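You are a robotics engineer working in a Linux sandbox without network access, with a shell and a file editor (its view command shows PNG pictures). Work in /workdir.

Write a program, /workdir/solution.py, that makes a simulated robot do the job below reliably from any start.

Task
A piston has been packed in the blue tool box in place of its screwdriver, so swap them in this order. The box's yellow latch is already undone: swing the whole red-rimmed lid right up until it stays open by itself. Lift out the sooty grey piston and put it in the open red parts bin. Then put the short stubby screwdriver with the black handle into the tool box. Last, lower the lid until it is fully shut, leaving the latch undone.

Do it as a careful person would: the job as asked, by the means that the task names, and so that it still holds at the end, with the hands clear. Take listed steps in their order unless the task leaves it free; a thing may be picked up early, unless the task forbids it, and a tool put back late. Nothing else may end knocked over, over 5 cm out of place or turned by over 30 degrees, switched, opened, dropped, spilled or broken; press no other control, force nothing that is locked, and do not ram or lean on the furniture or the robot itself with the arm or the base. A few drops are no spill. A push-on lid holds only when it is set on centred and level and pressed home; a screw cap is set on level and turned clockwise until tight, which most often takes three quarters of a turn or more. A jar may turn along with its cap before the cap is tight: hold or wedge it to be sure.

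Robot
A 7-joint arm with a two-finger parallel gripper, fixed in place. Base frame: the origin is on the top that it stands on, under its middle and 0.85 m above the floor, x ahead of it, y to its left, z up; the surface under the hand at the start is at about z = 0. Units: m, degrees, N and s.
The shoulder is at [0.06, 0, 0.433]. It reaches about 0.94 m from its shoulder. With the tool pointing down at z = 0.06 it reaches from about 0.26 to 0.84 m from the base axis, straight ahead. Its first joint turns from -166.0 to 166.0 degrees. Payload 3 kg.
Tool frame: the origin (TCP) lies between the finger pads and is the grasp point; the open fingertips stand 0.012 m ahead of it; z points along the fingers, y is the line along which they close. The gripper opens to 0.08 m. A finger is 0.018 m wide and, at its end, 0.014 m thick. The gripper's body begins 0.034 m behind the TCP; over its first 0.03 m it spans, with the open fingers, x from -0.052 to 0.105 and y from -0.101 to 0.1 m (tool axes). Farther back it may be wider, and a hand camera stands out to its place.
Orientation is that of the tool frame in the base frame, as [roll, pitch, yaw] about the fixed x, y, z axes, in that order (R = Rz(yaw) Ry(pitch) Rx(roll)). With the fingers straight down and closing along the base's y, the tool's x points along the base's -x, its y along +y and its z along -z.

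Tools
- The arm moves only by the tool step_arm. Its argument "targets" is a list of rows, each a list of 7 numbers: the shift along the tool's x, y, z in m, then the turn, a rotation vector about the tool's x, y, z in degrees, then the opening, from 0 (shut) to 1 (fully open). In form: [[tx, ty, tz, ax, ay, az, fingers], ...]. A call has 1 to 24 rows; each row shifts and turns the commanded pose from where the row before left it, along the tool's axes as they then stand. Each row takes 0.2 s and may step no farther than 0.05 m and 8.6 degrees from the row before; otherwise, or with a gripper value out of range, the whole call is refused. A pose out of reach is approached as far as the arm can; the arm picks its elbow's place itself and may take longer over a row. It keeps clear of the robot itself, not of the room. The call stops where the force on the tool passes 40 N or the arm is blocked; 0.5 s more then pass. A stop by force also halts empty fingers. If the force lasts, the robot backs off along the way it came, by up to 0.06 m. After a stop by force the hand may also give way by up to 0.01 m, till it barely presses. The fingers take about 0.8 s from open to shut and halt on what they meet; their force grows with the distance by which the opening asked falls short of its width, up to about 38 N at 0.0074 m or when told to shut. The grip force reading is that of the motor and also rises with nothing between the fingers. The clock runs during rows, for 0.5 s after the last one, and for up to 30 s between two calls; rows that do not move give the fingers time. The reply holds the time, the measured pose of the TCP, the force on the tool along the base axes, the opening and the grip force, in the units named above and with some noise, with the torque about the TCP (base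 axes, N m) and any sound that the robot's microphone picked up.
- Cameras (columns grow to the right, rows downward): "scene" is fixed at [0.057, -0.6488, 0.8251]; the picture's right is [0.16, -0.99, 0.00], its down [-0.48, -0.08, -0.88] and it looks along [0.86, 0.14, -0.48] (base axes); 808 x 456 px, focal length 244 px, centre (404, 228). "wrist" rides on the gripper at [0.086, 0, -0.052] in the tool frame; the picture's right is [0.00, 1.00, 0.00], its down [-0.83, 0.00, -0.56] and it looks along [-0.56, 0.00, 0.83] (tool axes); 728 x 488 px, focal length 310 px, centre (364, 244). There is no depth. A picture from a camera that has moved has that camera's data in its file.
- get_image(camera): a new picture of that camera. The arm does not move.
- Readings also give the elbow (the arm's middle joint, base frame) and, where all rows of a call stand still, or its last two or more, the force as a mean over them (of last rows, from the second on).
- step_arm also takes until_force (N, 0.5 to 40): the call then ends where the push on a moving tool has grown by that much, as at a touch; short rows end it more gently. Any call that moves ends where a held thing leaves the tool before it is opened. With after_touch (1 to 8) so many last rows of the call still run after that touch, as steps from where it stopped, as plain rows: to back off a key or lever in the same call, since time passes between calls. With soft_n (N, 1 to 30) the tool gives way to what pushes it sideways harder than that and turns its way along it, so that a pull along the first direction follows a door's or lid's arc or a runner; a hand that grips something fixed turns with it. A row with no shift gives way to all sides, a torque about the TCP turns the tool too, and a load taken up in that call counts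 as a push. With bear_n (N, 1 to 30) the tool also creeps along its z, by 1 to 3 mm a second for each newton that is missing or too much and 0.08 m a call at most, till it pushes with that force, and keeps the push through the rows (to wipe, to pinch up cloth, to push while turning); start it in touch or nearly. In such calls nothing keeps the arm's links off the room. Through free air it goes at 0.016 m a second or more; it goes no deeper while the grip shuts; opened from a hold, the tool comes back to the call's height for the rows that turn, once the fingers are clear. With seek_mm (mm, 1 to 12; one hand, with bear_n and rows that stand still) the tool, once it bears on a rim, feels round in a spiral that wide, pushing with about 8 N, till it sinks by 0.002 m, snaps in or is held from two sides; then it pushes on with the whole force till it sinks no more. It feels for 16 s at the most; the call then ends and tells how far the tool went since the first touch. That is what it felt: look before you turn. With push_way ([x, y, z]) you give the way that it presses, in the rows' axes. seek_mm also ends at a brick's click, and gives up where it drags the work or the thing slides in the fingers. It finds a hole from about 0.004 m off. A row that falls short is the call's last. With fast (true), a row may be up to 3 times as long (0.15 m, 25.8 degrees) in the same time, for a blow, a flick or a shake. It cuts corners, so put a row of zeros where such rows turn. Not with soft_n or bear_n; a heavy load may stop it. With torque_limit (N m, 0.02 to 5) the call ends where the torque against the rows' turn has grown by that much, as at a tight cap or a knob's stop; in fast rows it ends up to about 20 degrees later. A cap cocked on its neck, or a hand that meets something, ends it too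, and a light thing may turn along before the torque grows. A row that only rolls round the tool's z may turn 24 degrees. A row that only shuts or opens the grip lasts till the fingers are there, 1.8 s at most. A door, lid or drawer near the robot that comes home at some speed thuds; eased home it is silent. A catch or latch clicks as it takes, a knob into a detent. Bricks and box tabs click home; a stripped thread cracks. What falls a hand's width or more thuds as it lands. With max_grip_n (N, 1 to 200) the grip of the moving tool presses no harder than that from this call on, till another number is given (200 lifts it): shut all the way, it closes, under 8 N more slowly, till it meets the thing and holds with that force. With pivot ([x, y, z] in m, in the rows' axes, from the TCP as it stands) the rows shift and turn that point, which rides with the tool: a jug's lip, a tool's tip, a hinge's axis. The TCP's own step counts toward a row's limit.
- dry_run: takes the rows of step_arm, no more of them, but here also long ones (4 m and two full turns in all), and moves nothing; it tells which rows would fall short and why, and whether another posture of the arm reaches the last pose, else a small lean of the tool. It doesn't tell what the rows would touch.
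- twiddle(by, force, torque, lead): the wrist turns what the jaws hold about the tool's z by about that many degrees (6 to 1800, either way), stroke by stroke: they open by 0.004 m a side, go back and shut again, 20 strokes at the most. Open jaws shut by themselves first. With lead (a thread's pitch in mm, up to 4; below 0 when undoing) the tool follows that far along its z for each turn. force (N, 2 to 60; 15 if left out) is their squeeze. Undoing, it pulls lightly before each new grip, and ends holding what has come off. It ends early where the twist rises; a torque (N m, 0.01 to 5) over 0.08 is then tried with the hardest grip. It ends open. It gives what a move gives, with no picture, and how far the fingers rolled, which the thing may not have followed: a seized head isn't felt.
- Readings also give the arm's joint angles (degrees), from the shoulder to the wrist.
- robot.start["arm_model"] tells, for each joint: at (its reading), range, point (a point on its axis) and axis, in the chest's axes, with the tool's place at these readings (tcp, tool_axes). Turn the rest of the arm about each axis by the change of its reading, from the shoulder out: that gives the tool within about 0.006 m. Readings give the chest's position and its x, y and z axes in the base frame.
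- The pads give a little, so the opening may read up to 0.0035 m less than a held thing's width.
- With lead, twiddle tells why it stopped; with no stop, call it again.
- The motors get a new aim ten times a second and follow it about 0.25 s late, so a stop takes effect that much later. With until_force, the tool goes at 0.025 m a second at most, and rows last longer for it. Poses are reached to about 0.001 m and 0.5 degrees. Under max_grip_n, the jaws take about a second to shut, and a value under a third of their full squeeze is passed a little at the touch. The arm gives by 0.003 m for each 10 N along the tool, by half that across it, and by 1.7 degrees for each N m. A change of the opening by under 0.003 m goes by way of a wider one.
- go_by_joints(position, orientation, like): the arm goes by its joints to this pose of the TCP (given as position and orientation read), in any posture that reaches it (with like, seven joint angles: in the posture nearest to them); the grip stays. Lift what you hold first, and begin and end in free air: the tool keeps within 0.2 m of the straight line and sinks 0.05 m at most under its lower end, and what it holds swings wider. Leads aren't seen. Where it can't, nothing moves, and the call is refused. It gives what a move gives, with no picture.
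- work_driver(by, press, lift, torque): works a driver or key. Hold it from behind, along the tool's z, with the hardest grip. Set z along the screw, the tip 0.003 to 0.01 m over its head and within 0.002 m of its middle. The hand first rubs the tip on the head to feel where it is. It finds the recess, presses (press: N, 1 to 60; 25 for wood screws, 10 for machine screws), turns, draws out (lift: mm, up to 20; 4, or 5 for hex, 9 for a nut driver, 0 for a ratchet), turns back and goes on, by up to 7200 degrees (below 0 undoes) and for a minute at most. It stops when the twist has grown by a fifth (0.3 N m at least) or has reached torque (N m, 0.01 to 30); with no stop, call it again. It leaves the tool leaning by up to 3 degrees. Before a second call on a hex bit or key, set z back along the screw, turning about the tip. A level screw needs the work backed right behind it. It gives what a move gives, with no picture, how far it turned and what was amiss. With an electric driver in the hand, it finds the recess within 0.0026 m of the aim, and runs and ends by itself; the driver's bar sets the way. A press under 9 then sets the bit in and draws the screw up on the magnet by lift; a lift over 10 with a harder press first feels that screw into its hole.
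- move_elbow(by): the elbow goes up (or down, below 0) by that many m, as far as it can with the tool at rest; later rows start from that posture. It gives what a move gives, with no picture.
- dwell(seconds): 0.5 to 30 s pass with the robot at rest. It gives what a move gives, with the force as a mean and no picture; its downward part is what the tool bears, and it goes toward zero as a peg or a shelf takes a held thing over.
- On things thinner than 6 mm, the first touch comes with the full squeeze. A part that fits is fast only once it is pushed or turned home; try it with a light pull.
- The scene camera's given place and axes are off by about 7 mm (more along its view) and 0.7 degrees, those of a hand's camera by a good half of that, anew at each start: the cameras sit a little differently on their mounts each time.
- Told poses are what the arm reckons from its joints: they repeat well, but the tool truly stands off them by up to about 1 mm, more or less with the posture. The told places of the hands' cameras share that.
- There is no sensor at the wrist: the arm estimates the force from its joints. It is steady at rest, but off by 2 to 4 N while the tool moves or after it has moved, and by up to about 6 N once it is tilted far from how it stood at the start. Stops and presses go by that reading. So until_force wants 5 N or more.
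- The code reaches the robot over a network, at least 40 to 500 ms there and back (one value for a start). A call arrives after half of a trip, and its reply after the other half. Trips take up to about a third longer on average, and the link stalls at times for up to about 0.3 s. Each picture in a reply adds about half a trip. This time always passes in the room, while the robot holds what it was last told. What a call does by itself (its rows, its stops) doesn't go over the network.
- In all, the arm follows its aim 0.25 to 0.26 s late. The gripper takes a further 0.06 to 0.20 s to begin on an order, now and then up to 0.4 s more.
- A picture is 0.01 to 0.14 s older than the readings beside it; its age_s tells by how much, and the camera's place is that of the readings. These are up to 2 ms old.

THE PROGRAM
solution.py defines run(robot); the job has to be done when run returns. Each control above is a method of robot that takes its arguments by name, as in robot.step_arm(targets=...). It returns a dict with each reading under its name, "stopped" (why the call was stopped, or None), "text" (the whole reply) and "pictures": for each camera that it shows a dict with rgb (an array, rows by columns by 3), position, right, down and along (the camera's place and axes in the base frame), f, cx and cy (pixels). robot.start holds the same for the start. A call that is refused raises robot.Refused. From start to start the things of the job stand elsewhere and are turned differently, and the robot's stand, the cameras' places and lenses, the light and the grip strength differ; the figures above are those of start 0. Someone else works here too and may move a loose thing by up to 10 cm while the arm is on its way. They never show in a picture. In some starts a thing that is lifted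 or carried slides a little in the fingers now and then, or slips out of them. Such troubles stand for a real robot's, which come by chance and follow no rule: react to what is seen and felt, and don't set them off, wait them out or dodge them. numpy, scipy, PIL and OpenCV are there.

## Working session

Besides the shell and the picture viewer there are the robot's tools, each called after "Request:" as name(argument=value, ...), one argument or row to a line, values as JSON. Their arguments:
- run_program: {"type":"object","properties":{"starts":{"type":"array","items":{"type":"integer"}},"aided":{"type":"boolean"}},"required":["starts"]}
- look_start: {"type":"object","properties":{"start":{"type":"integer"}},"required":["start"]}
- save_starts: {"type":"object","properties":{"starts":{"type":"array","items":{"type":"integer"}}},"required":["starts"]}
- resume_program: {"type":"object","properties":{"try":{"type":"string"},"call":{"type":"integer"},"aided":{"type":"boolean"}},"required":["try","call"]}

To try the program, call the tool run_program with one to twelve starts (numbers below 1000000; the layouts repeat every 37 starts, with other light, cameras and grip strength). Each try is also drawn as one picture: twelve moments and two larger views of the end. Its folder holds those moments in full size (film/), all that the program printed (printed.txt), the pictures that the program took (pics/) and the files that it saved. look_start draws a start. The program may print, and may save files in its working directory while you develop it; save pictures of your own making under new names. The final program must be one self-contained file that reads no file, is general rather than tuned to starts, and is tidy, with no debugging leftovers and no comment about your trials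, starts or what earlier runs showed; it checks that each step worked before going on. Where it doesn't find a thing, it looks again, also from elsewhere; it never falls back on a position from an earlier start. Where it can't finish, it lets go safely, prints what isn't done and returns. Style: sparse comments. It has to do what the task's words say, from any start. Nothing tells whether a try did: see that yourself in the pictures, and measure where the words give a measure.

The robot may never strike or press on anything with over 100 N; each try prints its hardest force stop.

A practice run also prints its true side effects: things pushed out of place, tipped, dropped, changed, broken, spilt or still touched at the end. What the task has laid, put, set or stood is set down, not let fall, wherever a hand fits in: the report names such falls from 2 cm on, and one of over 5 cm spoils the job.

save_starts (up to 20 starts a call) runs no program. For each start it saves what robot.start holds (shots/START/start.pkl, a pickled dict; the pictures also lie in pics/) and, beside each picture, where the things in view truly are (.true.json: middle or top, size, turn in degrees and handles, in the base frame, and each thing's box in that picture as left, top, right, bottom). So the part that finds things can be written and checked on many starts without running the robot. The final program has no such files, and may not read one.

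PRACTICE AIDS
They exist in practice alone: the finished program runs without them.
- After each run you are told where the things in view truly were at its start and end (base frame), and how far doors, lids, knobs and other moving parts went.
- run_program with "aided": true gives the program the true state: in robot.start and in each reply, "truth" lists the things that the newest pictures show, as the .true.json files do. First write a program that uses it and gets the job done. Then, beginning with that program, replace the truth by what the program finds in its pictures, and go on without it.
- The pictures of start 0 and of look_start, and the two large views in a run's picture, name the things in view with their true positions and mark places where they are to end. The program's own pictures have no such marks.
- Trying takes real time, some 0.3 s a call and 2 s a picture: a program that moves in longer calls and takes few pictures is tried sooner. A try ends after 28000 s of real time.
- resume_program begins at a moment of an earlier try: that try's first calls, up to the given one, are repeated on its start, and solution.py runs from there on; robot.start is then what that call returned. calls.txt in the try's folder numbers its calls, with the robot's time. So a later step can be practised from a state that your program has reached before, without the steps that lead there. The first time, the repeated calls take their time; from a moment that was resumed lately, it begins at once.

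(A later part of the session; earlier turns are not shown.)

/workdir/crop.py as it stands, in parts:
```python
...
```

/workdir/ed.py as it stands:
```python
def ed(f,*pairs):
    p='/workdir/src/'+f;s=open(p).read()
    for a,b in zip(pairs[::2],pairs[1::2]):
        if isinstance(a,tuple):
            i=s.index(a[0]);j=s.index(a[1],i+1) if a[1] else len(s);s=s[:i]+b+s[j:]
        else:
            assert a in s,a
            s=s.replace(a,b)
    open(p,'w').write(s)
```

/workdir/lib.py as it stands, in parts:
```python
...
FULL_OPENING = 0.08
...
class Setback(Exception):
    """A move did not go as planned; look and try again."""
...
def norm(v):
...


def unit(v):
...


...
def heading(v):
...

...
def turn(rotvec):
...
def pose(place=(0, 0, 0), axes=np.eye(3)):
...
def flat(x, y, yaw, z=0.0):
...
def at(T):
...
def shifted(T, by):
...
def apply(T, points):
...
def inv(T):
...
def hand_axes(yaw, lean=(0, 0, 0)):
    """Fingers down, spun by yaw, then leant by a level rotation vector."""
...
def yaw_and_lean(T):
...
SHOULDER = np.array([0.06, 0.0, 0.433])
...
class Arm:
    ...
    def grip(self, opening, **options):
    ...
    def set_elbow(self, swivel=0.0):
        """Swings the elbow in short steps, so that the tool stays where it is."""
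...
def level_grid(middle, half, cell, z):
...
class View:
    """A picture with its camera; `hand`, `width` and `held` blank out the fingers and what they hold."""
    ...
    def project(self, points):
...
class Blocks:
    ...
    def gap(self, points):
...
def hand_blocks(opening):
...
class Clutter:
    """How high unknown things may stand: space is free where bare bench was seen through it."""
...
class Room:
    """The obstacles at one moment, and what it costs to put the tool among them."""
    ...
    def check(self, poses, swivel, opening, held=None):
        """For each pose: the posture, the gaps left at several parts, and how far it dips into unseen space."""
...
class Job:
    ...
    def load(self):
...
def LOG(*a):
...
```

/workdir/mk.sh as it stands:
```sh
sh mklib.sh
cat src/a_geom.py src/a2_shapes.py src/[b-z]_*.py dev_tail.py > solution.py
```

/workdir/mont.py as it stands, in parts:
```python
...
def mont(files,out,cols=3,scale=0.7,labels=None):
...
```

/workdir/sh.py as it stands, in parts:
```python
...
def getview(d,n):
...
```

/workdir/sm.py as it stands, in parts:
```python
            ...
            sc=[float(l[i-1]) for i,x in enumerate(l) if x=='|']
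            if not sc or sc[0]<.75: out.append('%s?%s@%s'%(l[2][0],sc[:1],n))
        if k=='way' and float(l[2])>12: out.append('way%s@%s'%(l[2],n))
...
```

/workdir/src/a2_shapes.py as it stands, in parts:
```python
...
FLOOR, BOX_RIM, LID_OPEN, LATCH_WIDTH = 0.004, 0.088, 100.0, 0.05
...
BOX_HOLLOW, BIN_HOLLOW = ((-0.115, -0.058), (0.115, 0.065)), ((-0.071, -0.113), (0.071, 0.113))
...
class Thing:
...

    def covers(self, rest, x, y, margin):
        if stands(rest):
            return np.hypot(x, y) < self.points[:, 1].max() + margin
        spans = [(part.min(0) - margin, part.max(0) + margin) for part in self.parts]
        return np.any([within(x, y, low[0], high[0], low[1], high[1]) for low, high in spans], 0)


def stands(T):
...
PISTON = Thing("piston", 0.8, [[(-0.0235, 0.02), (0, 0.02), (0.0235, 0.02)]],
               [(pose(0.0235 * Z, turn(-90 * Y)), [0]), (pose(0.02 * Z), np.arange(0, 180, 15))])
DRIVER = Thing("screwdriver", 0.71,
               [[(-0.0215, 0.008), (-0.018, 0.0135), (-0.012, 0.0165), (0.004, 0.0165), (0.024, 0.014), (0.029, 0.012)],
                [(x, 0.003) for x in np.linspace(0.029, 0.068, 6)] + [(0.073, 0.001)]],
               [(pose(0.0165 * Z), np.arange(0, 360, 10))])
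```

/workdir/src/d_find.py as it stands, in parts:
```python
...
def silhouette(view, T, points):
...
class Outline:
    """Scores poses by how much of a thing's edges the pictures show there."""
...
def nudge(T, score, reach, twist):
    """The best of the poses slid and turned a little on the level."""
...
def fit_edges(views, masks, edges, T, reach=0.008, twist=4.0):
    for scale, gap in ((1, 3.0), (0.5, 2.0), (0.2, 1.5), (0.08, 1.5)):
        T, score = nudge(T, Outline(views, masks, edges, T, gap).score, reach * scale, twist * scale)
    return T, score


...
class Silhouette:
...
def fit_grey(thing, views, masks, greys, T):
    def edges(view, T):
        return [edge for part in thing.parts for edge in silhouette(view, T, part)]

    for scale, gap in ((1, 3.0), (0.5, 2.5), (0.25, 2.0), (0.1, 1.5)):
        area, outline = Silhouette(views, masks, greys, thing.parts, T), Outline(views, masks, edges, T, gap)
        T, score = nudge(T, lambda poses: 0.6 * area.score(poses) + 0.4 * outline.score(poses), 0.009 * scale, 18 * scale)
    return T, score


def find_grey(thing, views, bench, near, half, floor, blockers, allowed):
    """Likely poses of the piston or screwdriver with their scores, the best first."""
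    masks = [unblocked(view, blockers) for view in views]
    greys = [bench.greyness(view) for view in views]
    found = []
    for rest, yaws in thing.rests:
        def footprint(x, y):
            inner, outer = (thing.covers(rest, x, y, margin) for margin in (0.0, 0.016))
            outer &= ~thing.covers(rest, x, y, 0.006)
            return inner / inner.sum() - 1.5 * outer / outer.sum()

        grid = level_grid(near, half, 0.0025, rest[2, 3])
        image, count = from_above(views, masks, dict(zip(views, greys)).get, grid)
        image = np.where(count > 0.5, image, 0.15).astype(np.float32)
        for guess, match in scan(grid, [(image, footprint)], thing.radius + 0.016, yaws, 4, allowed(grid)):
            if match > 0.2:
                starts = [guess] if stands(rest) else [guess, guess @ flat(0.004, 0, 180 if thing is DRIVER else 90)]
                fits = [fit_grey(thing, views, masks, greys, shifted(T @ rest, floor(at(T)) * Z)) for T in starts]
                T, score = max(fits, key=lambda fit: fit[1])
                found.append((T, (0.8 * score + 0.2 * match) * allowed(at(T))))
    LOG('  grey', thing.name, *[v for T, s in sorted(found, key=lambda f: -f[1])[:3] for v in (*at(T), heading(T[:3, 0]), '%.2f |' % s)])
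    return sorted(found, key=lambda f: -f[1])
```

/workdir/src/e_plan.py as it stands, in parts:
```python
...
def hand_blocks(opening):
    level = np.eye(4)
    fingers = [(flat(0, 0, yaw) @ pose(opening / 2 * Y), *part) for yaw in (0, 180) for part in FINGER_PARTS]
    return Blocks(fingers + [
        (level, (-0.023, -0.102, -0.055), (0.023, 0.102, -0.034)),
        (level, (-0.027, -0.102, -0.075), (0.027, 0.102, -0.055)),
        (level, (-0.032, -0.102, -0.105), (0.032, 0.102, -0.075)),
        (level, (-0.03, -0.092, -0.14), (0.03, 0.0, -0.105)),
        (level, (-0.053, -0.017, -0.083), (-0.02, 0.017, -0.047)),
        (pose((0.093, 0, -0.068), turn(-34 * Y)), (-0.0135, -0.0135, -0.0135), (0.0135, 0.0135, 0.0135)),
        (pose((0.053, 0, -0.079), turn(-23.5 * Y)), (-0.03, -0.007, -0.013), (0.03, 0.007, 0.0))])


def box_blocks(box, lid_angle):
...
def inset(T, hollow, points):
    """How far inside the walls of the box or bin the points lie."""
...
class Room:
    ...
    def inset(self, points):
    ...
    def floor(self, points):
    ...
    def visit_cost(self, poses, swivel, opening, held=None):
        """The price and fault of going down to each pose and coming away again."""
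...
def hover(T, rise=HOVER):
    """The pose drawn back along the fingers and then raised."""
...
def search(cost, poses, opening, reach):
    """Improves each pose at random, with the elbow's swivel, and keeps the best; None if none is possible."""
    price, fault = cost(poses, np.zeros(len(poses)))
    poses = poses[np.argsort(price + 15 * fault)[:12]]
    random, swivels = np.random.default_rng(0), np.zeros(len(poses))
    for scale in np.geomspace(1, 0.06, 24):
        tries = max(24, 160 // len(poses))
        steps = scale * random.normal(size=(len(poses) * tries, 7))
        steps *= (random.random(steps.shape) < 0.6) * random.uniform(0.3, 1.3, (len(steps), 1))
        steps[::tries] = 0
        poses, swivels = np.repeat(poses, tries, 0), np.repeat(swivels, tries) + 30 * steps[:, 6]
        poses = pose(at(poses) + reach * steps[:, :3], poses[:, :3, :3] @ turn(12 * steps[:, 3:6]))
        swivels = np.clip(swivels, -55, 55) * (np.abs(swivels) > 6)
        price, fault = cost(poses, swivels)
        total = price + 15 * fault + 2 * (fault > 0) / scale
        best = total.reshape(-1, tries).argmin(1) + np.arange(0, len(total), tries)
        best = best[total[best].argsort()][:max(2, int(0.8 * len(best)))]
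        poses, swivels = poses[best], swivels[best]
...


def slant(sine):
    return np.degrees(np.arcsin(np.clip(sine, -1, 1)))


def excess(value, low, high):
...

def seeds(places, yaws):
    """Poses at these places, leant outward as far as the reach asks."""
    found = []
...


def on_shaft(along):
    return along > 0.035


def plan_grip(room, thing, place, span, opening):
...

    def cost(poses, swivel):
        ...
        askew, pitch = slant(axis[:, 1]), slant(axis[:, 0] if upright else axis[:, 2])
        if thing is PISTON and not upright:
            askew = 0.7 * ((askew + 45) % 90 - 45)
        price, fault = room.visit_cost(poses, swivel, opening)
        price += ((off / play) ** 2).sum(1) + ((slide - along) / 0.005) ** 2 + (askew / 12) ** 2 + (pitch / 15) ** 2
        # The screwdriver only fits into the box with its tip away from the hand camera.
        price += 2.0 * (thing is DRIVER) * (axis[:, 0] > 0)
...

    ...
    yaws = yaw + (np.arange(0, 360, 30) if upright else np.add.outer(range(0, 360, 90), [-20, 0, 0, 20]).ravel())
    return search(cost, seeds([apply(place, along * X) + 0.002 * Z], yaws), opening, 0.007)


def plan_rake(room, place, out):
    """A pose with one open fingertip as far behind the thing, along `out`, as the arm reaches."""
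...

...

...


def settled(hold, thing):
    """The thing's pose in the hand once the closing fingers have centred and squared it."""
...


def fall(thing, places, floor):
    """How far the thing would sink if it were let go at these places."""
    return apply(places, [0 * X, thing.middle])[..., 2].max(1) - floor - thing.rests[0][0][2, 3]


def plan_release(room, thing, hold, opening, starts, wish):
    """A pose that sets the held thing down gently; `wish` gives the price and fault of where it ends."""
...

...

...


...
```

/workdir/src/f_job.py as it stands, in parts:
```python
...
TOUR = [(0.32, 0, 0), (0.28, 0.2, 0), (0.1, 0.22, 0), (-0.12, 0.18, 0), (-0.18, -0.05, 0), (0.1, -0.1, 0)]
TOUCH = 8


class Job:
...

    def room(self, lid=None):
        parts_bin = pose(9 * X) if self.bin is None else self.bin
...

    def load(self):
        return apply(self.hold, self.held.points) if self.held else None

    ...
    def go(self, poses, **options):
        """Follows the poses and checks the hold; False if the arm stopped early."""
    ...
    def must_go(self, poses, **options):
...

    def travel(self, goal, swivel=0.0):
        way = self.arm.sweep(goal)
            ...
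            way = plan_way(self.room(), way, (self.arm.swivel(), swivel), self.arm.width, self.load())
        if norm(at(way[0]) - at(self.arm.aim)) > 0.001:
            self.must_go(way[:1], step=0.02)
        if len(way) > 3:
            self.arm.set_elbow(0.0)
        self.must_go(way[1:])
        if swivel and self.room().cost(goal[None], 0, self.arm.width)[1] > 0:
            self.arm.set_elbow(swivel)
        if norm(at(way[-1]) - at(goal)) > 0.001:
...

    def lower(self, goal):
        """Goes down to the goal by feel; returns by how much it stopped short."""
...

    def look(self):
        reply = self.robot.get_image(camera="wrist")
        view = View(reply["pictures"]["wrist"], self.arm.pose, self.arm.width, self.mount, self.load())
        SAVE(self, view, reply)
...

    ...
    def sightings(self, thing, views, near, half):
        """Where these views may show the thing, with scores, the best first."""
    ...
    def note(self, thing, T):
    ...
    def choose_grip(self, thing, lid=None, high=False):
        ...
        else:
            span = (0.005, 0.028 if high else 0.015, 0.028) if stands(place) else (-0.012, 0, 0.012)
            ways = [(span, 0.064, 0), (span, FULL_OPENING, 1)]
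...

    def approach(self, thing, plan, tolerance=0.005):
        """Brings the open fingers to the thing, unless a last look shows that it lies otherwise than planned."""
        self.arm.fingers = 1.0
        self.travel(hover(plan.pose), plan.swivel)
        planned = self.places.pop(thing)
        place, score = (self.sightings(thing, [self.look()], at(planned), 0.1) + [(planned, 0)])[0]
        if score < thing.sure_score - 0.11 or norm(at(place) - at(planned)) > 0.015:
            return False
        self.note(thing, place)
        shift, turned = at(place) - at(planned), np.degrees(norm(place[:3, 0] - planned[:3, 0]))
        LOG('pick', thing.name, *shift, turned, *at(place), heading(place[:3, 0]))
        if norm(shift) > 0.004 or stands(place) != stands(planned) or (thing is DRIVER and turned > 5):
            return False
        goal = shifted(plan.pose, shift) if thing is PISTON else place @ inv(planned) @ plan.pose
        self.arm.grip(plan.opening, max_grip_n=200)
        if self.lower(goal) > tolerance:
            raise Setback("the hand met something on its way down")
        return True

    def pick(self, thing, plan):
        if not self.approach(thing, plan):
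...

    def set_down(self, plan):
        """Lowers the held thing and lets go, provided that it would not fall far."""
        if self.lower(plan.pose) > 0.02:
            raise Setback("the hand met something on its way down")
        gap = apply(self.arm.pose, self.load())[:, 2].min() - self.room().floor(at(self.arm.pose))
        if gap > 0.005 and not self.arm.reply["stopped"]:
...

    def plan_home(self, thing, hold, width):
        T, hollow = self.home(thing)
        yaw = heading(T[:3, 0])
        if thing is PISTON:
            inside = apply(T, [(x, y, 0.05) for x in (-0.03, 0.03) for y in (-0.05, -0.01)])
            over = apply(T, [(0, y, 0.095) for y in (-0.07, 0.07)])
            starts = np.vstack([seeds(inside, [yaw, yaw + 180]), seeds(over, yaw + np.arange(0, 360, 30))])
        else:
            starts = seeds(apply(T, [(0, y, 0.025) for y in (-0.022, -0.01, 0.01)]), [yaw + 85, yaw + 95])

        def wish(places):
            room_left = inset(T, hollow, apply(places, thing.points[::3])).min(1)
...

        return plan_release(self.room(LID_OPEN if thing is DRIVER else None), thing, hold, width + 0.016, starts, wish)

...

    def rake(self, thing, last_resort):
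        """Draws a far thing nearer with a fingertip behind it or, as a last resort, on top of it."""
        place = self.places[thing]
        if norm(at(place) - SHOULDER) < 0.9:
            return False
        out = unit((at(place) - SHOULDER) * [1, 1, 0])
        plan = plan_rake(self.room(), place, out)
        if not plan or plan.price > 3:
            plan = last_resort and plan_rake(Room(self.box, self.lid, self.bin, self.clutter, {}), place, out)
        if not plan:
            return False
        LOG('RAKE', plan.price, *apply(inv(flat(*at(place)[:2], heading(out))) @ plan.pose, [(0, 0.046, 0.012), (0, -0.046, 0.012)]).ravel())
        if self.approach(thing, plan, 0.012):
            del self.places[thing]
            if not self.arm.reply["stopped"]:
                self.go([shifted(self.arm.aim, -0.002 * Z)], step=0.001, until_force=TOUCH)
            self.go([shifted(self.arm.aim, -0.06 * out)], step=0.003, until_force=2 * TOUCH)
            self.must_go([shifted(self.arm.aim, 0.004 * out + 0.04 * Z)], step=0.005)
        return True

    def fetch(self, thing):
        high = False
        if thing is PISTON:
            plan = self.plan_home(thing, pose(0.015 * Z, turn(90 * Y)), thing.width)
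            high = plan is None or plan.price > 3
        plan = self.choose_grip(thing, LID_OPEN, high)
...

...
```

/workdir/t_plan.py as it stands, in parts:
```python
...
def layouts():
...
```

```bash
cd /workdir && sed -i "s/if not sc or sc\[0\]<.75:/if l[2][0]=='s' and (not sc or sc[0]<.63):/" sm.py && for s in 0 13 36 18 30; do echo == $s; grep -v -E "truth|grey" runs/015_start$s/log.txt | awk '/search/{s2=s1;s1=s0;s0=$0} /STOP/&&n<2{n++;print s2;print s1;print s0;p=1} p&&/^position|^orient|joint angles|leant|stopped in|wrist_f|heard/{print} /lowered|FEEL|way/{p=0}' | cut -c1-150 | head -$([ $s = 30 ] && echo 18 || echo 9); done; python sm.py 015_start30 | cut -c500-1300;  grep -B4 -A3 ELBOWFLIP runs/015_start6/log.txt | cut -c1-100
```

```text
== 0
142   search 29.4 1.8 25.2 0.8708 0.1111 0.0274 142.0 6.2 -15.7
142   search 9.5 0.0000 11.6 0.8443 0.1306 0.0195 130.4 12.0 -7.0
142   search 5.4 0.0000 19.2 0.8732 0.0998 0.0311 108.1 5.2 -16.7
position: [0.8437, 0.1246, 0.0504]
orientation: [-167.0, 4.2, -44.8]
wrist_force: [1.1, -0.2, 3.6]
joint angles: [0.3, 79.4, 13.4, 49.5, -1.8, 44.6, -131.5]
stopped in row 13: the force on the tool changed by as much as was asked; the commanded pose now lies on the row's line, as far along as the tool got 
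== 13
94   search 0.2137 0.0000 14.2 0.4487 -0.0101 0.0424 85.2 -1.0 0.4013
123   search 0.3001 0.0000 -0.0000 0.6215 0.2702 0.0461 6.4 -1.2 12.8
152   search 0.6486 0.0000 0.0000 0.8037 0.2084 0.0157 7.2 0.4342 -3.6
position: [0.8009, 0.2079, 0.053]
orientation: [180.0, 3.4, -173.0]
wrist_force: [2.2, -0.7, 3.1]
joint angles: [16.8, 73.1, -1.7, 58.2, 1.5, 45.3, 8.3]
stopped in row 13: the force on the tool changed by as much as was asked; the commanded pose now lies on the row's line, as far along as the tool got 
123   search 0.3001 0.0000 -0.0000 0.6215 0.2702 0.0461 6.4 -1.2 12.8
== 36
122   search 0.3310 0.0000 0.0000 0.7508 0.3112 0.0460 -173.7 3.3 -12.7
122   search 0.1802 0.0000 9.6 0.5488 -0.0063 0.0425 94.5 -0.6055 0.5667
149   search 0.3205 0.0000 0.0000 0.6901 0.3074 0.0460 -7.3 3.6 12.7
position: [0.6956, 0.3065, 0.0627]
orientation: [178.0, -13.2, 172.9]
wrist_force: [-1.6, -0.6, 0.8]
joint angles: [23.5, 65.7, 0.7, 68.1, 9.3, 56.8, 25.3]
stopped in row 4: the force on the tool changed by as much as was asked; the commanded pose now lies on the row's line, as far along as the tool got -
122   search 0.3310 0.0000 0.0000 0.7508 0.3112 0.0460 -173.7 3.3 -12.7
== 18
125   search 0.5182 0.0000 -11.0 0.6248 0.2101 0.0461 -6.7 -1.4 13.3
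125   search 0.2132 0.0000 14.1 0.4510 -0.0083 0.0425 87.1 -0.9256 0.6678
153   search 0.4848 0.0000 -11.3 0.6277 0.2147 0.0465 -9.4 0.9623 12.7
position: [0.6292, 0.213, 0.0463]
orientation: [-178.9, -12.5, 170.4]
wrist_force: [0.9, -1.4, 2.0]
joint angles: [31.1, 53.7, -12.2, 97.0, 22.9, 43.7, 13.8]
stopped in row 9: the force on the tool changed by as much as was asked; the commanded pose now lies on the row's line, as far along as the tool got -
== 30
174   search 20.5 8.0 31.7 0.6259 -0.6613 0.0244 6.5 -17.3 -38.4
174   search 21.2 0.0000 17.6 0.5548 -0.6689 0.0325 65.5 -29.3 -4.4
174   search 8.3 0.0000 33.5 0.5922 -0.6546 0.0295 -1.6 -13.8 -38.9
position: [0.5913, -0.657, 0.0371]
orientation: [-163.8, 38.9, -175.8]
wrist_force: [1.4, 0.5, 1.3]
joint angles: [-67.4, 94.2, 35.3, 42.0, -2.8, 17.5, -74.5]
stopped in row 10: the force on the tool changed by as much as was asked; the commanded pose now lies on the row's line, as far along as the tool got 
237   search 18.6 1.9 30.4 0.6157 -0.6271 0.0245 20.8 -9.5 -36.5
237   search 6.9 0.0000 17.8 0.5678 -0.6468 0.0315 41.4 -12.8 -12.7
237   search 1.4 0.0000 24.0 0.5958 -0.6372 0.0256 -0.7320 -7.8 -37.6
position: [0.5909, -0.6419, 0.0367]
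orientation: [-170.0, 37.7, -176.5]
wrist_force: [1.4, 1.1, 0.6]
joint angles: [-64.1, 88.1, 25.1, 46.4, 16.3, 22.9, -82.4]
stopped in row 8: the force on the tool changed by as much as was asked; the commanded pose now lies on the row's line, as far along as the tool got -
d met something RAKE 1.3 0.0262 -0.0005 0.0213 -0.0481 0.0528 0.0105 pick-s@21[-0.9 0.6 -6] STOP@319:clock: 319.3 short(-6 -5 14 F1 -0 0) SETBACK:the hand met something RAKE 1.3 -0.0324 0.0651 0.0104 0.0317 0.0003 0.0232 pick-s@24(moved 3 7°)[1.3 -1.3 -1] RAKE 1.3 0.0267 -0.0005 0.0214 -0.0448 0.0565 0.0109 pick-s@25(moved 2 5°)[-0.4 0.5 -7] RAKE 2.5 0.0286 0.0003 0.0266 -0.0492 0.0465 0.0097 pick-s@26[-1.0 0.1 -6] pick-s@28[-2.5 0.1 -2] w35.1 put.83(0 1 0.1) 
102 lowered 0.0005 -0.0005 0.0000 0.0000 0.2000 -0.5000
104 gripped 0.0387 -0.0008 0.0000 0.0282 0.0122 0.0000 -0.9999 0.1000 0.1000 -0.2000
106   search 2.1 0.0000 -31.7 0.7115 0.1746 0.0642 110.8 -4.3 -22.5
106   way 3.0 0.2750
111 ELBOWFLIP
118 elbow -31.7 7.2
119 elbow -31.7 -4.0
121 elbow -31.7 -11.7
```

View /workdir/runs/015_start13/film.png

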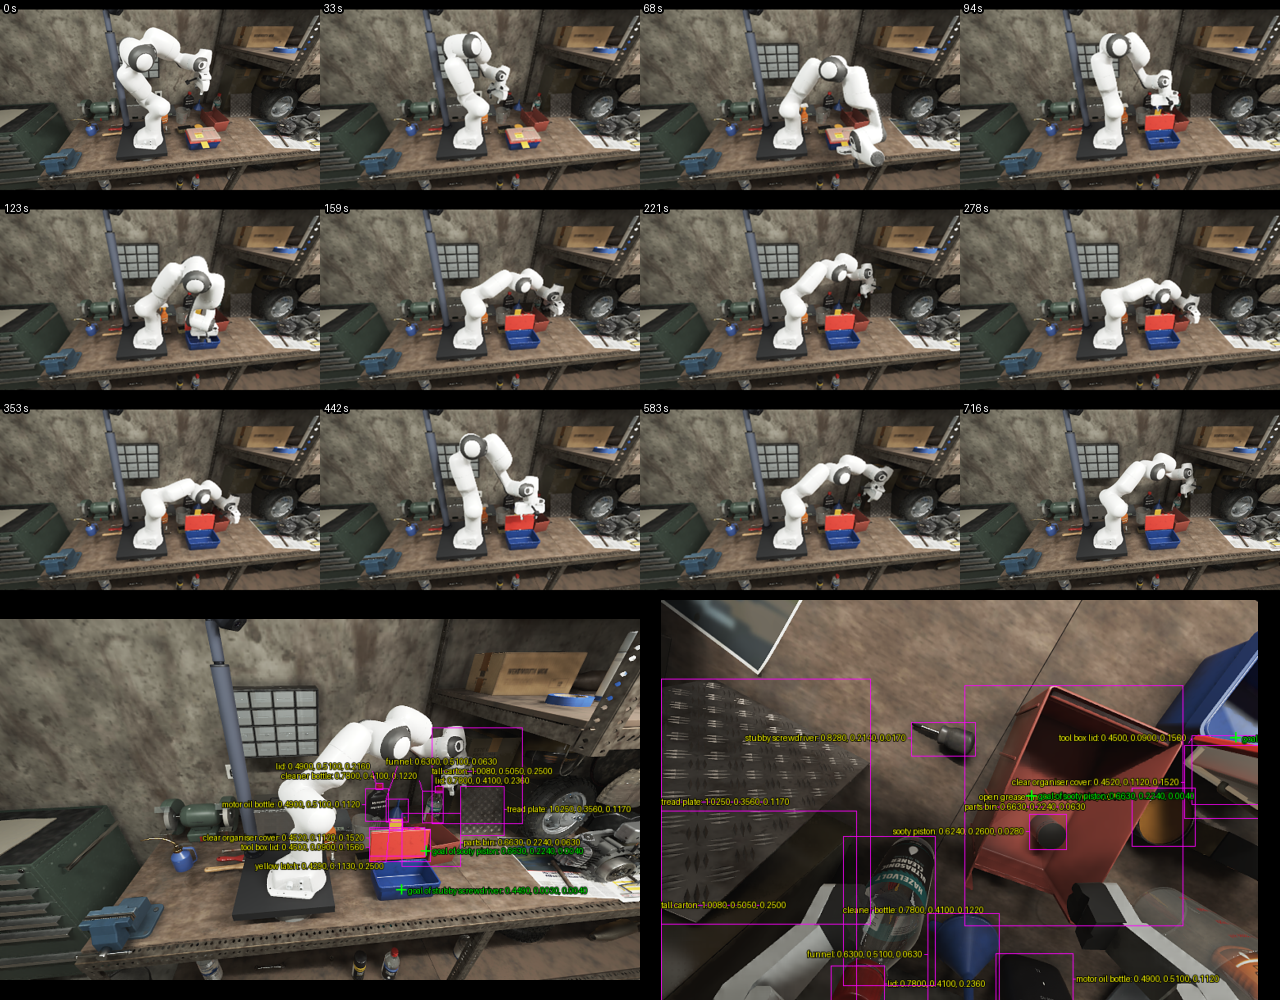

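```bash
cd /workdir && python - <<'E'
from sh import *
x,v,b=getview('runs/015_start0',14)
for n in (2,3,7,14):
  for t in getview('runs/015_start0',n)[0]['truth']:
    if t['name'] in('tread plate',) or ('centre' in t and t['centre'][0]>.85 and t['centre'][0]<1.2 and n==2): print(n,{k:t[k] for k in t if k in('name','centre','size','yaw','tilt')})
np.set_printoptions(suppress=True,precision=3)
for d,n,p,o,w,held in(('0',14,[0.8437, 0.1246, 0.0504],[-167.0, 4.2, -44.8],.024,0),('36',14,[0.6956, 0.3065, 0.0627],[178.0, -13.2, 172.9],.04,1),('30',15,[0.5913, -0.657, 0.0371],[-163.8, 38.9, -175.8],.08,0),('30',18,[0.5909, -0.6419, 0.0367],[-170.0, 37.7, -176.5],.08,0)):
    x,v,b=getview('runs/015_start'+d,n)
    T=pose(p,Rotation.from_euler('xyz',o,degrees=True).as_matrix())
    pl={DRIVER:flat(*t['handles'][0][:2],t['yaw'],.0165) for t in x['truth'] if 'stubby' in t['name']}
    r=Room(x['box'],x['lid'],x['bin'],Clutter(at(x['box'])),pl)
    print(d,r.check(T[None],0,w,x['held'])[1],at(x['bin']),heading(x['bin'][:3,0]),'hand in bin',apply(inv(x['bin'])@T,[[0,0,0],[.08,0,-.06],[0,.102,-.034],[0,-.102,-.034]]).ravel())
E
grep -E "^[0-9]+ put" runs/015_start36/log.txt; python sh.py 015_start0 7 14 20
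```

```text
2 {'name': 'stubby screwdriver', 'centre': [0.865, 0.122, 0.017], 'size': [0.095, 0.036, 0.033], 'yaw': 158.0, 'tilt': 0}
7 {'name': 'tread plate', 'centre': [1.025, 0.356, 0.117], 'size': [0.24, 0.255, 0.003], 'yaw': 0.0, 'tilt': 66}
14 {'name': 'tread plate', 'centre': [1.025, 0.356, 0.117], 'size': [0.24, 0.255, 0.003], 'yaw': 0.0, 'tilt': 66}
0 [[0.018 0.041 0.065 2.617 0.007 0.013]] [0.751 0.262 0.   ] -86.80000000000001 hand in bin [0.143 0.085 0.05  0.214 0.131 0.103 0.215 0.006 0.061 0.084 0.156 0.106]
36 [[0.016 0.035 0.088 2.491 0.018 0.03  0.022]] [0.721 0.265 0.   ] -179.0 hand in bin [ 0.025 -0.042  0.063  0.089 -0.049  0.139  0.002 -0.141  0.099  0.033
  0.061  0.092]
30 [[0.072 0.04  0.021 3.172 0.03  0.006]] [ 0.73  -0.422  0.   ] -149.6 hand in bin [0.239 0.132 0.037 0.32  0.074 0.032 0.194 0.035 0.04  0.313 0.195 0.085]
30 [[0.062 0.046 0.028 3.118 0.03  0.004]] [ 0.73  -0.422  0.   ] -149.6 hand in bin [0.232 0.119 0.037 0.316 0.065 0.035 0.192 0.02  0.049 0.302 0.189 0.077]
163 put 0.8389 -0.0012 0.0008 0.0000 -0.2133
213 put 0.6690 0.0006 -0.0004 0.0000 0.3867
```

View /workdir/v/m1.png

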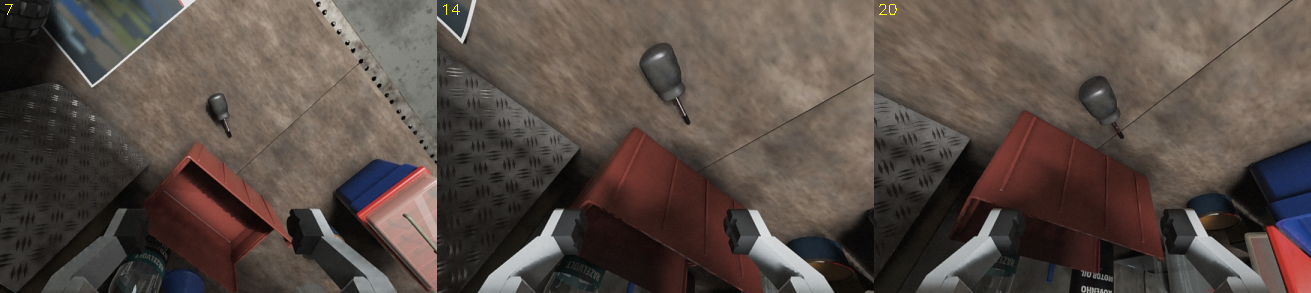

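```bash
cd /workdir && cat > held.py <<'E'
import glob,sys
from sh import *
ims=[];lab=[]
for f in sorted(sum([glob.glob('runs/%s*/p*.pkl'%a) for a in sys.argv[1:]],[])):
    d,n=f.rsplit('/p',1);n=int(n[:-4])
    x=pickle.load(open(f,'rb'))
    if x['held'] is None: continue
    x,v,b=getview(d,n)
    im=x['pic']['rgb'][:,:,::-1].copy()
    P=apply(v.hand,x['held'])
    for part in ([P] if len(P)==60 else [P[:120],P[120:]]):
        cv2.polylines(im,[cv2.convexHull(v.project(part).astype(np.int32))],True,(0,255,0),1)
    ims.append(im[200:,230:500]);lab.append(d.split('start')[1]+':%d'%n)
mont(ims,'v/m1.png',7,.7,lab)
E
python held.py 015
```

```text
(no output)
```

View /workdir/v/m1.png

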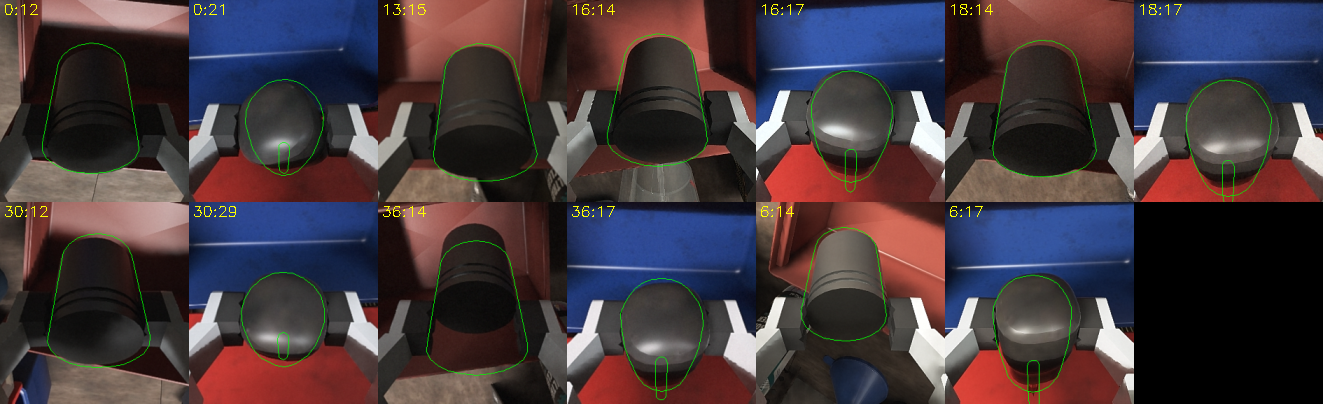

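```bash
cd /workdir
python - <<'E'
from sh import *
np.set_printoptions(suppress=True,precision=3)
x,v,b=getview('runs/015_start0',14)
T=pose([0.8437, 0.1246, 0.0504],Rotation.from_euler('xyz',[-167.0, 4.2, -44.8],degrees=True).as_matrix())
for N in (x['bin'],flat(.749,.263,-87)):
  r=Room(x['box'],x['lid'],N,Clutter(at(x['box'])),{})
  L=apply(inv(T),r.edges);g=hand_blocks(.024).gap(L);i=g.argsort()[:6];print(np.c_[L[i],g[i]],r.solid.gap(apply(T,hand_blocks(.024).corners)).min())
E
grep -E "^(14[0-9]|15[0-9]|16[0-9]) " runs/015_start0/log.txt | grep -v grey | cut -c1-120
```

```text
[[-0.034 -0.084 -0.055  0.007]
 [-0.034 -0.084 -0.055  0.007]
 [-0.034 -0.084 -0.055  0.007]
 [-0.034 -0.084 -0.055  0.007]
 [-0.034 -0.084 -0.055  0.007]
 [-0.034 -0.084 -0.055  0.007]] 0.01795784
[[-0.036 -0.083 -0.055  0.009]
 [-0.036 -0.083 -0.055  0.009]
 [-0.036 -0.083 -0.055  0.009]
 [-0.036 -0.083 -0.055  0.009]
 [-0.036 -0.083 -0.055  0.009]
 [-0.036 -0.083 -0.055  0.009]] 0.020305604
142 look 13 0.7109 0.2290 0.3096 -81.9
142    truth sooty piston [0.696, 0.288, 0.028] -158.0 0
142    truth stubby screwdriver [0.889, 0.112, 0.016] 158.0 0
142   search 25.9 1.3 36.1 0.8784 0.1196 0.0300 144.3 13.9 -19.2
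142   search 29.4 1.8 25.2 0.8708 0.1111 0.0274 142.0 6.2 -15.7
142   search 9.5 0.0000 11.6 0.8443 0.1306 0.0195 130.4 12.0 -7.0
142   search 5.4 0.0000 19.2 0.8732 0.0998 0.0311 108.1 5.2 -16.7
142   way 2.3 0.3100
161 elbow 11.6 11.5
161 look 14 0.8422 0.1267 0.1572 130.6
161    truth stubby screwdriver [0.889, 0.112, 0.016] 158.0 0
161 pick screwdriver 0.0005 0.0021 0.0000 4.8 0.8894 0.1126 0.0165 160.3
169 STOP clock: 169.4
169 lowered 0.0004 -0.0043 0.0309 1.1 -0.2000 3.6
169 SETBACK the hand met something on its way down
```

```bash
cd /workdir && python - <<'E'
from ed import ed
ed('e_plan.py','''        (level, (-0.053, -0.017, -0.083), (-0.02, 0.017, -0.047)),
''','''        (level, (-0.053, -0.017, -0.083), (-0.02, 0.017, -0.047)),
        (level, (-0.042, -0.06, -0.105), (-0.02, 0.06, -0.055)),
        (level, (-0.036, -0.095, -0.105), (-0.02, 0.095, -0.055)),
        (level, (0.03, -0.007, -0.15), (0.1, 0.007, -0.09)),
''',
'''    price, fault = cost(poses, np.zeros(len(poses)))
    poses = poses[np.argsort(price + 15 * fault)[:12]]
    random, swivels = np.random.default_rng(0), np.zeros(len(poses))
''','''    poses, swivels = np.repeat(poses, 2, 0), np.tile([0.0, 25.0], len(poses))
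    price, fault = cost(poses, swivels)
    best = np.argsort(price + 15 * fault)[:14]
    poses, swivels, random = poses[best], swivels[best], np.random.default_rng(0)
''',
('def seeds(','def on_shaft'),'''def seeds(room, places, yaws):
    """Poses at these places, leant as far as the reach or the box's end walls ask."""
    found = []
    for place, yaw in itertools.product(places, yaws):
        out = (place - SHOULDER) * [1, 1, 0]
        lean = np.clip(400 * (norm(out) - 0.3 * place[2] - 0.76), 0, 32) * unit(out)
        if inset(room.box, BOX_HOLLOW, place) > 0:
            lean = 200 * (place - at(room.box))
        found.append(pose(place, hand_axes(yaw, np.cross(lean, Z))))
    return np.array(found)


''',
('        if thing is PISTON and not upright:','        price, fault = room.visit'),'''        if thing is PISTON and not upright:
            # Its flat ends can be gripped well off the axis.
            off[np.abs(askew) > 65, ::2] *= 0.35
            askew = 0.7 * ((askew + 45) % 90 - 45)
''',
'seeds([apply(place, along','seeds(room, [apply(place, along',
('def plan_rake','def settled'),'''def easier_shift(room, thing, place):
    """The short, free way over the floor to where the thing is gripped most easily."""
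    shifts = level_grid((0, 0), 0.09, 0.01, 0.0).reshape(-1, 3)
    path = at(place) + shifts[:, None] * np.linspace(0, 1, 12)[:, None]
    shifts = shifts[(room.solid.gap(path).min(1) > 0.012) & (norm(shifts) > 0.015)]
    yaws = heading(room.box[:3, 0] if thing is PISTON else place[:3, 0]) + np.arange(0, 360, 45 if thing is PISTON else 180)
    grips = pose((at(place) + 0.004 * Z + shifts)[:, None], hand_axes(yaws)).reshape(-1, 4, 4)
    price, fault = room.cost(grips, 20, 0.06, margin=0.012)
    return shifts[((price + 15 * fault).reshape(len(shifts), -1).min(1) + norm(shifts) / 0.05).argmin()]


def plan_rake(room, thing, place, way):
    """A pose with one open fingertip as far behind the thing as it gets, to draw it along `way`."""
    fingertips = [(0, 0.046, 0.012), (0, -0.046, 0.012)]
    body = thing.parts[0] @ place[:3, :3].T
    back, top = (-body @ way).max() + 0.014, body[:, 2].max() + 0.002

    def cost(poses, swivel):
        tips = apply(poses, fingertips) - at(place)
        tip = tips[np.arange(len(tips)), norm(tips + back * way).argmin(1)]
        behind, aside = -tip @ way, tip @ np.cross(Z, way)
        price, fault = room.visit_cost(poses, swivel, FULL_OPENING)
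        price += ((behind - back) / 0.008) ** 2 + (tip[:, 2] / 0.008) ** 2 + (aside / 0.004) ** 2
        fault += (excess(behind, -0.002, 1) + excess(tip[:, 2], -1, top) + excess(aside, -0.012, 0.012)) / 0.003
        return price, fault + room.cost(shifted(poses, 0.02 * way), swivel, FULL_OPENING)[1]

    starts = seeds(room, [at(place) + 0.02 * (way + Z)], heading(room.box[:3, 0]) + np.arange(0, 360, 15))
    return search(cost, np.vstack([starts @ pose(side * Y) for side in (-0.04, 0, 0.04)]), FULL_OPENING, 0.007)


''')
ed('f_job.py',
'''        if norm(at(way[0]) - at(self.arm.aim)) > 0.001:
            self.must_go(way[:1], step=0.02)
        if len(way) > 3:
            self.arm.set_elbow(0.0)
        self.must_go(way[1:])
        if swivel and self.room().cost(goal[None], 0, self.arm.width)[1] > 0:
''','''        # The elbow is swung low down, because rising or sinking past the shoulder's height may reverse it.
        for stop in (shifted(way[0], min(0, max(0.18, self.arm.aim[2, 3]) - way[0, 2, 3]) * Z), way[0]):
            if norm(at(stop) - at(self.arm.aim)) > 0.001:
                self.must_go([stop], step=0.02)
            if len(way) > 3 and not self.needs_swivel(stop):
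                self.arm.set_elbow(0.0)
        self.must_go(way[1:])
        if self.needs_swivel(goal):
''',
'''    def travel(''','''    def needs_swivel(self, T):
        return self.clutter and self.room().cost(T[None], 0, self.arm.width)[1, 0] > 0

    def travel(''',
'seeds(inside,','seeds(room, inside,','seeds(over,','seeds(room, over,','starts = seeds(apply(T','starts = seeds(room, apply(T',
'''        yaw = heading(T[:3, 0])
''','''        yaw, room = heading(T[:3, 0]), self.room(LID_OPEN if thing is DRIVER else None)
''','plan_release(self.room(LID_OPEN if thing is DRIVER else None), thing','plan_release(room, thing',
('    def approach(','    def pick('),'''    def approach(self, thing, plan, tolerance=0.005):
        """Brings the open fingers to the thing, unless a last look shows that it lies otherwise than planned."""
        self.arm.fingers = 1.0
        self.travel(hover(plan.pose), plan.swivel)
        planned = self.places.pop(thing)
        place, score = (self.sightings(thing, [self.look()], at(planned), 0.1) + [(planned, 0)])[0]
        if score < thing.sure_score - 0.11 or norm(at(place) - at(planned)) > 0.015:
            return False
        self.note(thing, place)
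        spot = at(inv(planned) @ plan.pose) * X * (thing is DRIVER)
        shift, turned = apply(place, spot) - apply(planned, spot), np.degrees(norm(place[:3, 0] - planned[:3, 0]))
        LOG('pick', thing.name, *shift, turned, *at(place), heading(place[:3, 0]))
        if norm(shift) > 0.004 or stands(place) != stands(planned) or (thing is DRIVER and turned > 9):
            return False
        self.arm.grip(plan.opening, max_grip_n=200)
        if self.lower(shifted(plan.pose, shift)) > tolerance:
            raise Setback("the hand met something on its way down")
        return True

''',
('    def rake(','    def fetch('),'''    def rake(self, thing, last_resort):
        """Draws an ill-placed thing along with a fingertip behind it or, as a last resort, on top of it."""
        place, room = self.places[thing], self.room(without=thing)
        shift = easier_shift(room, thing, place)
        way = unit(shift)
        plan = plan_rake(self.room(), thing, place, way)
        if not plan or plan.price > 3:
            plan = last_resort and plan_rake(room, thing, place, way)
        if not plan:
            return False
        LOG('RAKE', plan.price, *shift[:2])
        if self.approach(thing, plan, 0.02):
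            del self.places[thing]
            if not self.arm.reply["stopped"]:
                self.go([shifted(self.arm.aim, -0.002 * Z)], step=0.001, until_force=TOUCH)
            stroke = shifted(self.arm.aim, np.outer(np.arange(0, norm(shift) + 0.012, 0.004), way))
            fault = room.cost(stroke, plan.swivel, FULL_OPENING)[1]
            self.go(stroke[np.maximum.accumulate(fault) < fault[0] + 0.5][-1:], step=0.004, until_force=2 * TOUCH)
            self.must_go([shifted(self.arm.aim, 0.04 * Z - 0.003 * way)], step=0.005)
        return True

''',
('    def room(self','    def load'),'''    def room(self, lid=None, without=None):
        parts_bin = pose(9 * X) if self.bin is None else self.bin
        places = {thing: T for thing, T in self.places.items() if thing is not without}
        return Room(self.box, self.lid if lid is None else lid, parts_bin, self.clutter, places)

''',
'span = (0.005, 0.028 if high else 0.015, 0.028)','span = (0, 0.028 if high else PISTON_GRIP, 0.028)',
'pose(0.015 * Z, turn(90 * Y)), thing.width)\n            high = plan is None or plan.price > 3','pose(PISTON_GRIP * Z, turn(90 * Y)), thing.width)\n            high = plan is None or plan.price > 3',
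'TOUCH = 8\n','TOUCH = 8\nPISTON_GRIP = 0.009\n')
E
sh mk.sh; cat > t_bin2.py <<'E'
from t_plan import *
from multiprocessing import Pool
def one(a):
    s,(B,N,S)=a
    j=Job.__new__(Job);j.box=B;j.bin=N;j.lid=100.;j.clutter=Clutter(at(B));j.clutter.heights[:]=0;j.places={}
    o='%2d r%.2f y%4d '%(s,norm((at(N)-SHOULDER)[:2]),heading(N[:3,0]))
    for g in(.006,.015,.024):
        hold=pose(g*Z,turn(90*Y));p=j.plan_home(PISTON,hold,.04)
        o+='| none ' if p is None else '| c%4.1f fall%3.0f lean%2.0f sw%3.0f '%(p.price,fall(PISTON,(p.pose@hold)[None],.004)[0]*1000,norm(yaw_and_lean(p.pose)[1]),p.swivel)
    return o
if __name__=='__main__':
    L=layouts()
    print(*Pool(2).map(one,[(s,L[s]) for s in(0,1,2,5,6,12,13,14,18,21,22,24,29,30,34,36)]),sep='\n')
E
export OMP_NUM_THREADS=1; time python t_bin2.py
```

```text
 0 r0.74 y -87 | c 1.1 fall  8 lean20 sw  0 | c 0.3 fall  4 lean13 sw -0 | c 0.0 fall  0 lean 1 sw  0 
 1 r0.79 y -73 | c 1.7 fall 10 lean15 sw-12 | c 0.4 fall  3 lean11 sw  0 | c 0.0 fall  0 lean 1 sw  0 
 2 r0.76 y   0 | c 1.2 fall  8 lean20 sw -0 | c 0.3 fall  4 lean13 sw  0 | c 0.0 fall  0 lean 1 sw -0 
 5 r0.72 y -93 | c 1.1 fall  8 lean20 sw  0 | c 0.3 fall  4 lean13 sw  0 | c 0.0 fall  0 lean 1 sw  0 
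 6 r0.65 y -85 | c11.5 fall 42 lean 9 sw-27 | c10.8 fall 42 lean14 sw  0 | c11.8 fall 46 lean 0 sw  0 
12 r0.80 y  93 | none | c11.2 fall 44 lean 9 sw -0 | c 9.7 fall 35 lean10 sw  0 
13 r0.64 y-173 | c 1.2 fall  8 lean20 sw -0 | c 0.3 fall  4 lean13 sw  0 | c 0.0 fall  0 lean 2 sw  0 
14 r0.79 y 116 | c 2.1 fall 12 lean15 sw -0 | c 0.7 fall  5 lean12 sw  0 | c 0.2 fall  1 lean 6 sw  0 
18 r0.64 y -16 | c 1.3 fall  9 lean26 sw -0 | c 0.5 fall  5 lean20 sw -0 | c 0.5 fall  3 lean11 sw-14 
21 r0.71 y -47 | c 1.2 fall  8 lean20 sw  0 | c 0.3 fall  4 lean13 sw -0 | c 0.0 fall  0 lean 1 sw  0 
22 r0.66 y -70 | c 1.5 fall 10 lean24 sw  0 | c 1.5 fall  9 lean21 sw-23 | c 0.6 fall  4 lean16 sw-15 
24 r0.86 y  87 | none | none | c11.8 fall 46 lean 0 sw  0 
29 r0.81 y  -5 | c 3.8 fall 12 lean 5 sw  0 | c 2.1 fall 12 lean10 sw -0 | c 0.4 fall  3 lean 8 sw  0 
30 r0.79 y-149 | c 1.2 fall  9 lean18 sw  0 | c 0.8 fall  6 lean10 sw -0 | c 0.1 fall  1 lean 4 sw  0 
34 r0.77 y 107 | c 1.2 fall  9 lean20 sw  0 | c 0.4 fall  4 lean15 sw  0 | c 0.1 fall  1 lean 2 sw  0 
36 r0.71 y-179 | c 1.1 fall  8 lean20 sw  0 | c 0.3 fall  4 lean13 sw  0 | c 0.0 fall  0 lean 1 sw -0 
real	1m23.515s
user	2m13.155s
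sys	0m29.985s
```

```bash
cd /workdir && python - <<'E'
from ed import ed
ed('e_plan.py','np.repeat(poses, 2, 0), np.tile([0.0, 25.0], len(poses))','np.repeat(poses, 3, 0), np.tile([0.0, 25.0, -25.0], len(poses))',
'''def slant(''','''def cheapest(plans, enough):
    best = None
    for plan in plans:
        if plan and (best is None or plan.price < best.price):
            best = plan
        if best and best.price < enough:
            break
    return best


def slant(''')
ed('f_job.py',('        if thing is PISTON:\n            inside','        def wish'),'''        if thing is PISTON:
            inside = apply(T, [(x, y, 0.05) for x in (-0.035, 0, 0.035) for y in (-0.06, -0.035, -0.01)])
            over = apply(T, [(0, y, 0.095) for y in (-0.07, 0.07)])
            ways = [seeds(room, inside, [yaw]), seeds(room, inside, [yaw + 180]), seeds(room, over, yaw + np.arange(0, 360, 30))]
        else:
            ways = [seeds(room, apply(T, [(0, y, 0.025) for y in (-0.022, -0.01, 0.01)]), [yaw + 85, yaw + 95])]

''','return plan_release(room, thing, hold, width + 0.016, starts, wish)','return cheapest((plan_release(room, thing, hold, width + 0.016, starts, wish) for starts in ways), 1.0)')
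E
sh mk.sh; sed -i 's/for s in(0,1,2,5,6,12,13,14,18,21,22,24,29,30,34,36)/for s in map(int,sys.argv[1:])/; s/(.006,.015,.024)/(.009,.018,.028)/' t_bin2.py; export OMP_NUM_THREADS=1; time python t_bin2.py 6 12 24 29 22 1; grep -E "search|put|lowered" runs/012_start12/log.txt | sed -n 8,16p
```

```text
 6 r0.65 y -85 | c 1.9 fall 10 lean11 sw-23 | c 0.9 fall  7 lean15 sw  0 | c 0.4 fall  4 lean15 sw  0 
12 r0.80 y  93 | c 9.5 fall 35 lean18 sw  0 | c 8.1 fall 26 lean17 sw -0 | c 2.7 fall 12 lean14 sw-16 
24 r0.86 y  87 | none | none | c11.1 fall 42 lean 0 sw  0 
29 r0.81 y  -5 | c 2.6 fall 12 lean 5 sw  0 | c 0.8 fall  5 lean 9 sw -0 | c 0.1 fall  1 lean 3 sw  0 
22 r0.66 y -70 | c 1.0 fall  6 lean20 sw-22 | c 0.4 fall  2 lean 7 sw-12 | c 0.2 fall  2 lean 6 sw  0 
 1 r0.79 y -73 | c 0.8 fall  6 lean18 sw  0 | c 0.2 fall  2 lean 7 sw  0 | c 0.0 fall -0 lean 0 sw -0 
86   search 0.1778 0.0000 9.4 0.5469 -0.0060 0.0525 87.8 -0.1927 0.5863
108 lowered 0.0003 -0.0003 0.0009 0.5000 0.9000 -1.6
112   search 3.0 0.0000 -10.4 0.8593 0.1448 0.0641 -86.0 12.5 -8.4
126 put 0.8318 -0.0018 -0.0018 0.0000 0.3600
135 lowered 0.0008 0.0003 0.0004 -0.4000 0.3000 -1.5
148   search 18.8 0.0000 15.1 0.8952 -0.0750 0.0236 153.5 -6.2 -30.1
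148   search 16.1 0.0000 11.7 0.8935 -0.0830 0.0222 156.8 -7.8 -29.1
148   search 2.6 0.0000 0.0000 0.8693 -0.0481 0.0211 142.4 1.1 -14.8
179 lowered -0.0001 0.0002 0.0002 -0.9000 0.2000 -1.1
real	1m9.641s
user	1m45.292s
sys	0m27.038s
```

```bash
cd /workdir && python - <<'E'
from ed import ed
ed('d_find.py','''    def edges(view, T):
        return [edge for part in thing.parts for edge in silhouette(view, T, part)]

    for scale, gap in ((1, 3.0), (0.5, 2.5)''','''    for scale, gap in ((1, 3.0), (0.5, 2.5)''','Outline(views, masks, edges, T, gap)\n        T, score = nudge(T, lambda','Outline(views, masks, thing.edges, T, gap)\n        T, score = nudge(T, lambda',
'def find_grey(','''def find_sunk(thing, view, T):
    """Where a held thing is that may have slid down from T."""
    return max(shifted(T, np.outer(np.arange(0, 0.03, 0.001), -Z)),
               key=lambda T: Outline([view], [view.clear], thing.edges, T, 5.0).score(T[None])[0])


def find_grey(''')
ed('a2_shapes.py','    def covers(','''    def edges(self, view, T):
        return [edge for part in self.parts for edge in silhouette(view, T, part)]

    def covers(''')
ed('f_job.py','''    def look(self):''','''    def look(self, at_load=False):''','self.mount, self.load())','self.mount, None if at_load else self.load())',
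('        if self.lower(plan.pose) > 0.02:','        gap = apply'),'''        floor = self.room().floor(at(plan.pose))
        limit = max(0.019, fall(self.held, plan.pose @ self.hold, floor) + 0.004)
        if self.lower(plan.pose) > 0.004:
            self.hold = inv(self.arm.pose) @ find_sunk(self.held, self.look(at_load=True), self.arm.pose @ self.hold)
            LOG('SUNK', *at(self.hold))
            if fall(self.held, self.arm.pose @ self.hold, floor) > limit:
                raise Setback("the hand met something on its way down")
''','.min() - self.room().floor(at(self.arm.pose))','.min() - floor')
ed('e_plan.py','[..., 2].max(1) - floor - thing','[..., 2].max(-1) - floor - thing')
E
sh mk.sh; python - <<'E'
import glob
from sh import *
for f in sorted(glob.glob('runs/01[1235]*/p*.pkl')):
    x=pickle.load(open(f,'rb'))
    if x['held'] is None: continue
    th=PISTON if len(x['held'])==60 else DRIVER
    R=Rotation.align_vectors(x['held']-x['held'].mean(0),th.points-th.points.mean(0))[0].as_matrix();H=pose(x['held'].mean(0)-R@th.points.mean(0),R)
    v=View(x['pic'],x['T'],x['w'],x['mount']);T=x['T']@H
    print(f[5:8],f.split('start')[1][:-4],th.name[0],round((T-find_sunk(th,v,T))[2,3]*1000),end='; ')
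E
```

```text
011 3/p15 p 23; 011 3/p19 s 13; 012 12/p14 p 19; 012 12/p21 s 3; 012 14/p17 p 0; 012 14/p35 s 9; 012 2/p20 p 0; 012 2/p24 s 5; 012 24/p14 p 0; 012 24/p15 p 0; 012 24/p16 p 0; 012 24/p17 p 0; 012 24/p18 p 0; 012 24/p19 p 0; 012 24/p20 p 0; 012 24/p24 s 5; 012 29/p14 p 1; 012 29/p21 s 3; 013 14/p11 p 1; 013 14/p17 s 9; 013 18/p18 p 1; 013 18/p23 s 17; 013 23/p11 p 28; 013 23/p16 s 9; 013 24/p11 p 0; 013 24/p14 s 6; 013 30/p11 p 1; 015 0/p12 p 28; 015 0/p21 s 1; 015 13/p15 p 1; 015 16/p14 p 1; 015 16/p17 s 2; 015 18/p14 p 0; 015 18/p17 s 5; 015 30/p12 p 1; 015 30/p29 s 2; 015 36/p14 p 24; 015 36/p17 s 6; 015 6/p14 p 1; 015 6/p17 s 7; 
```

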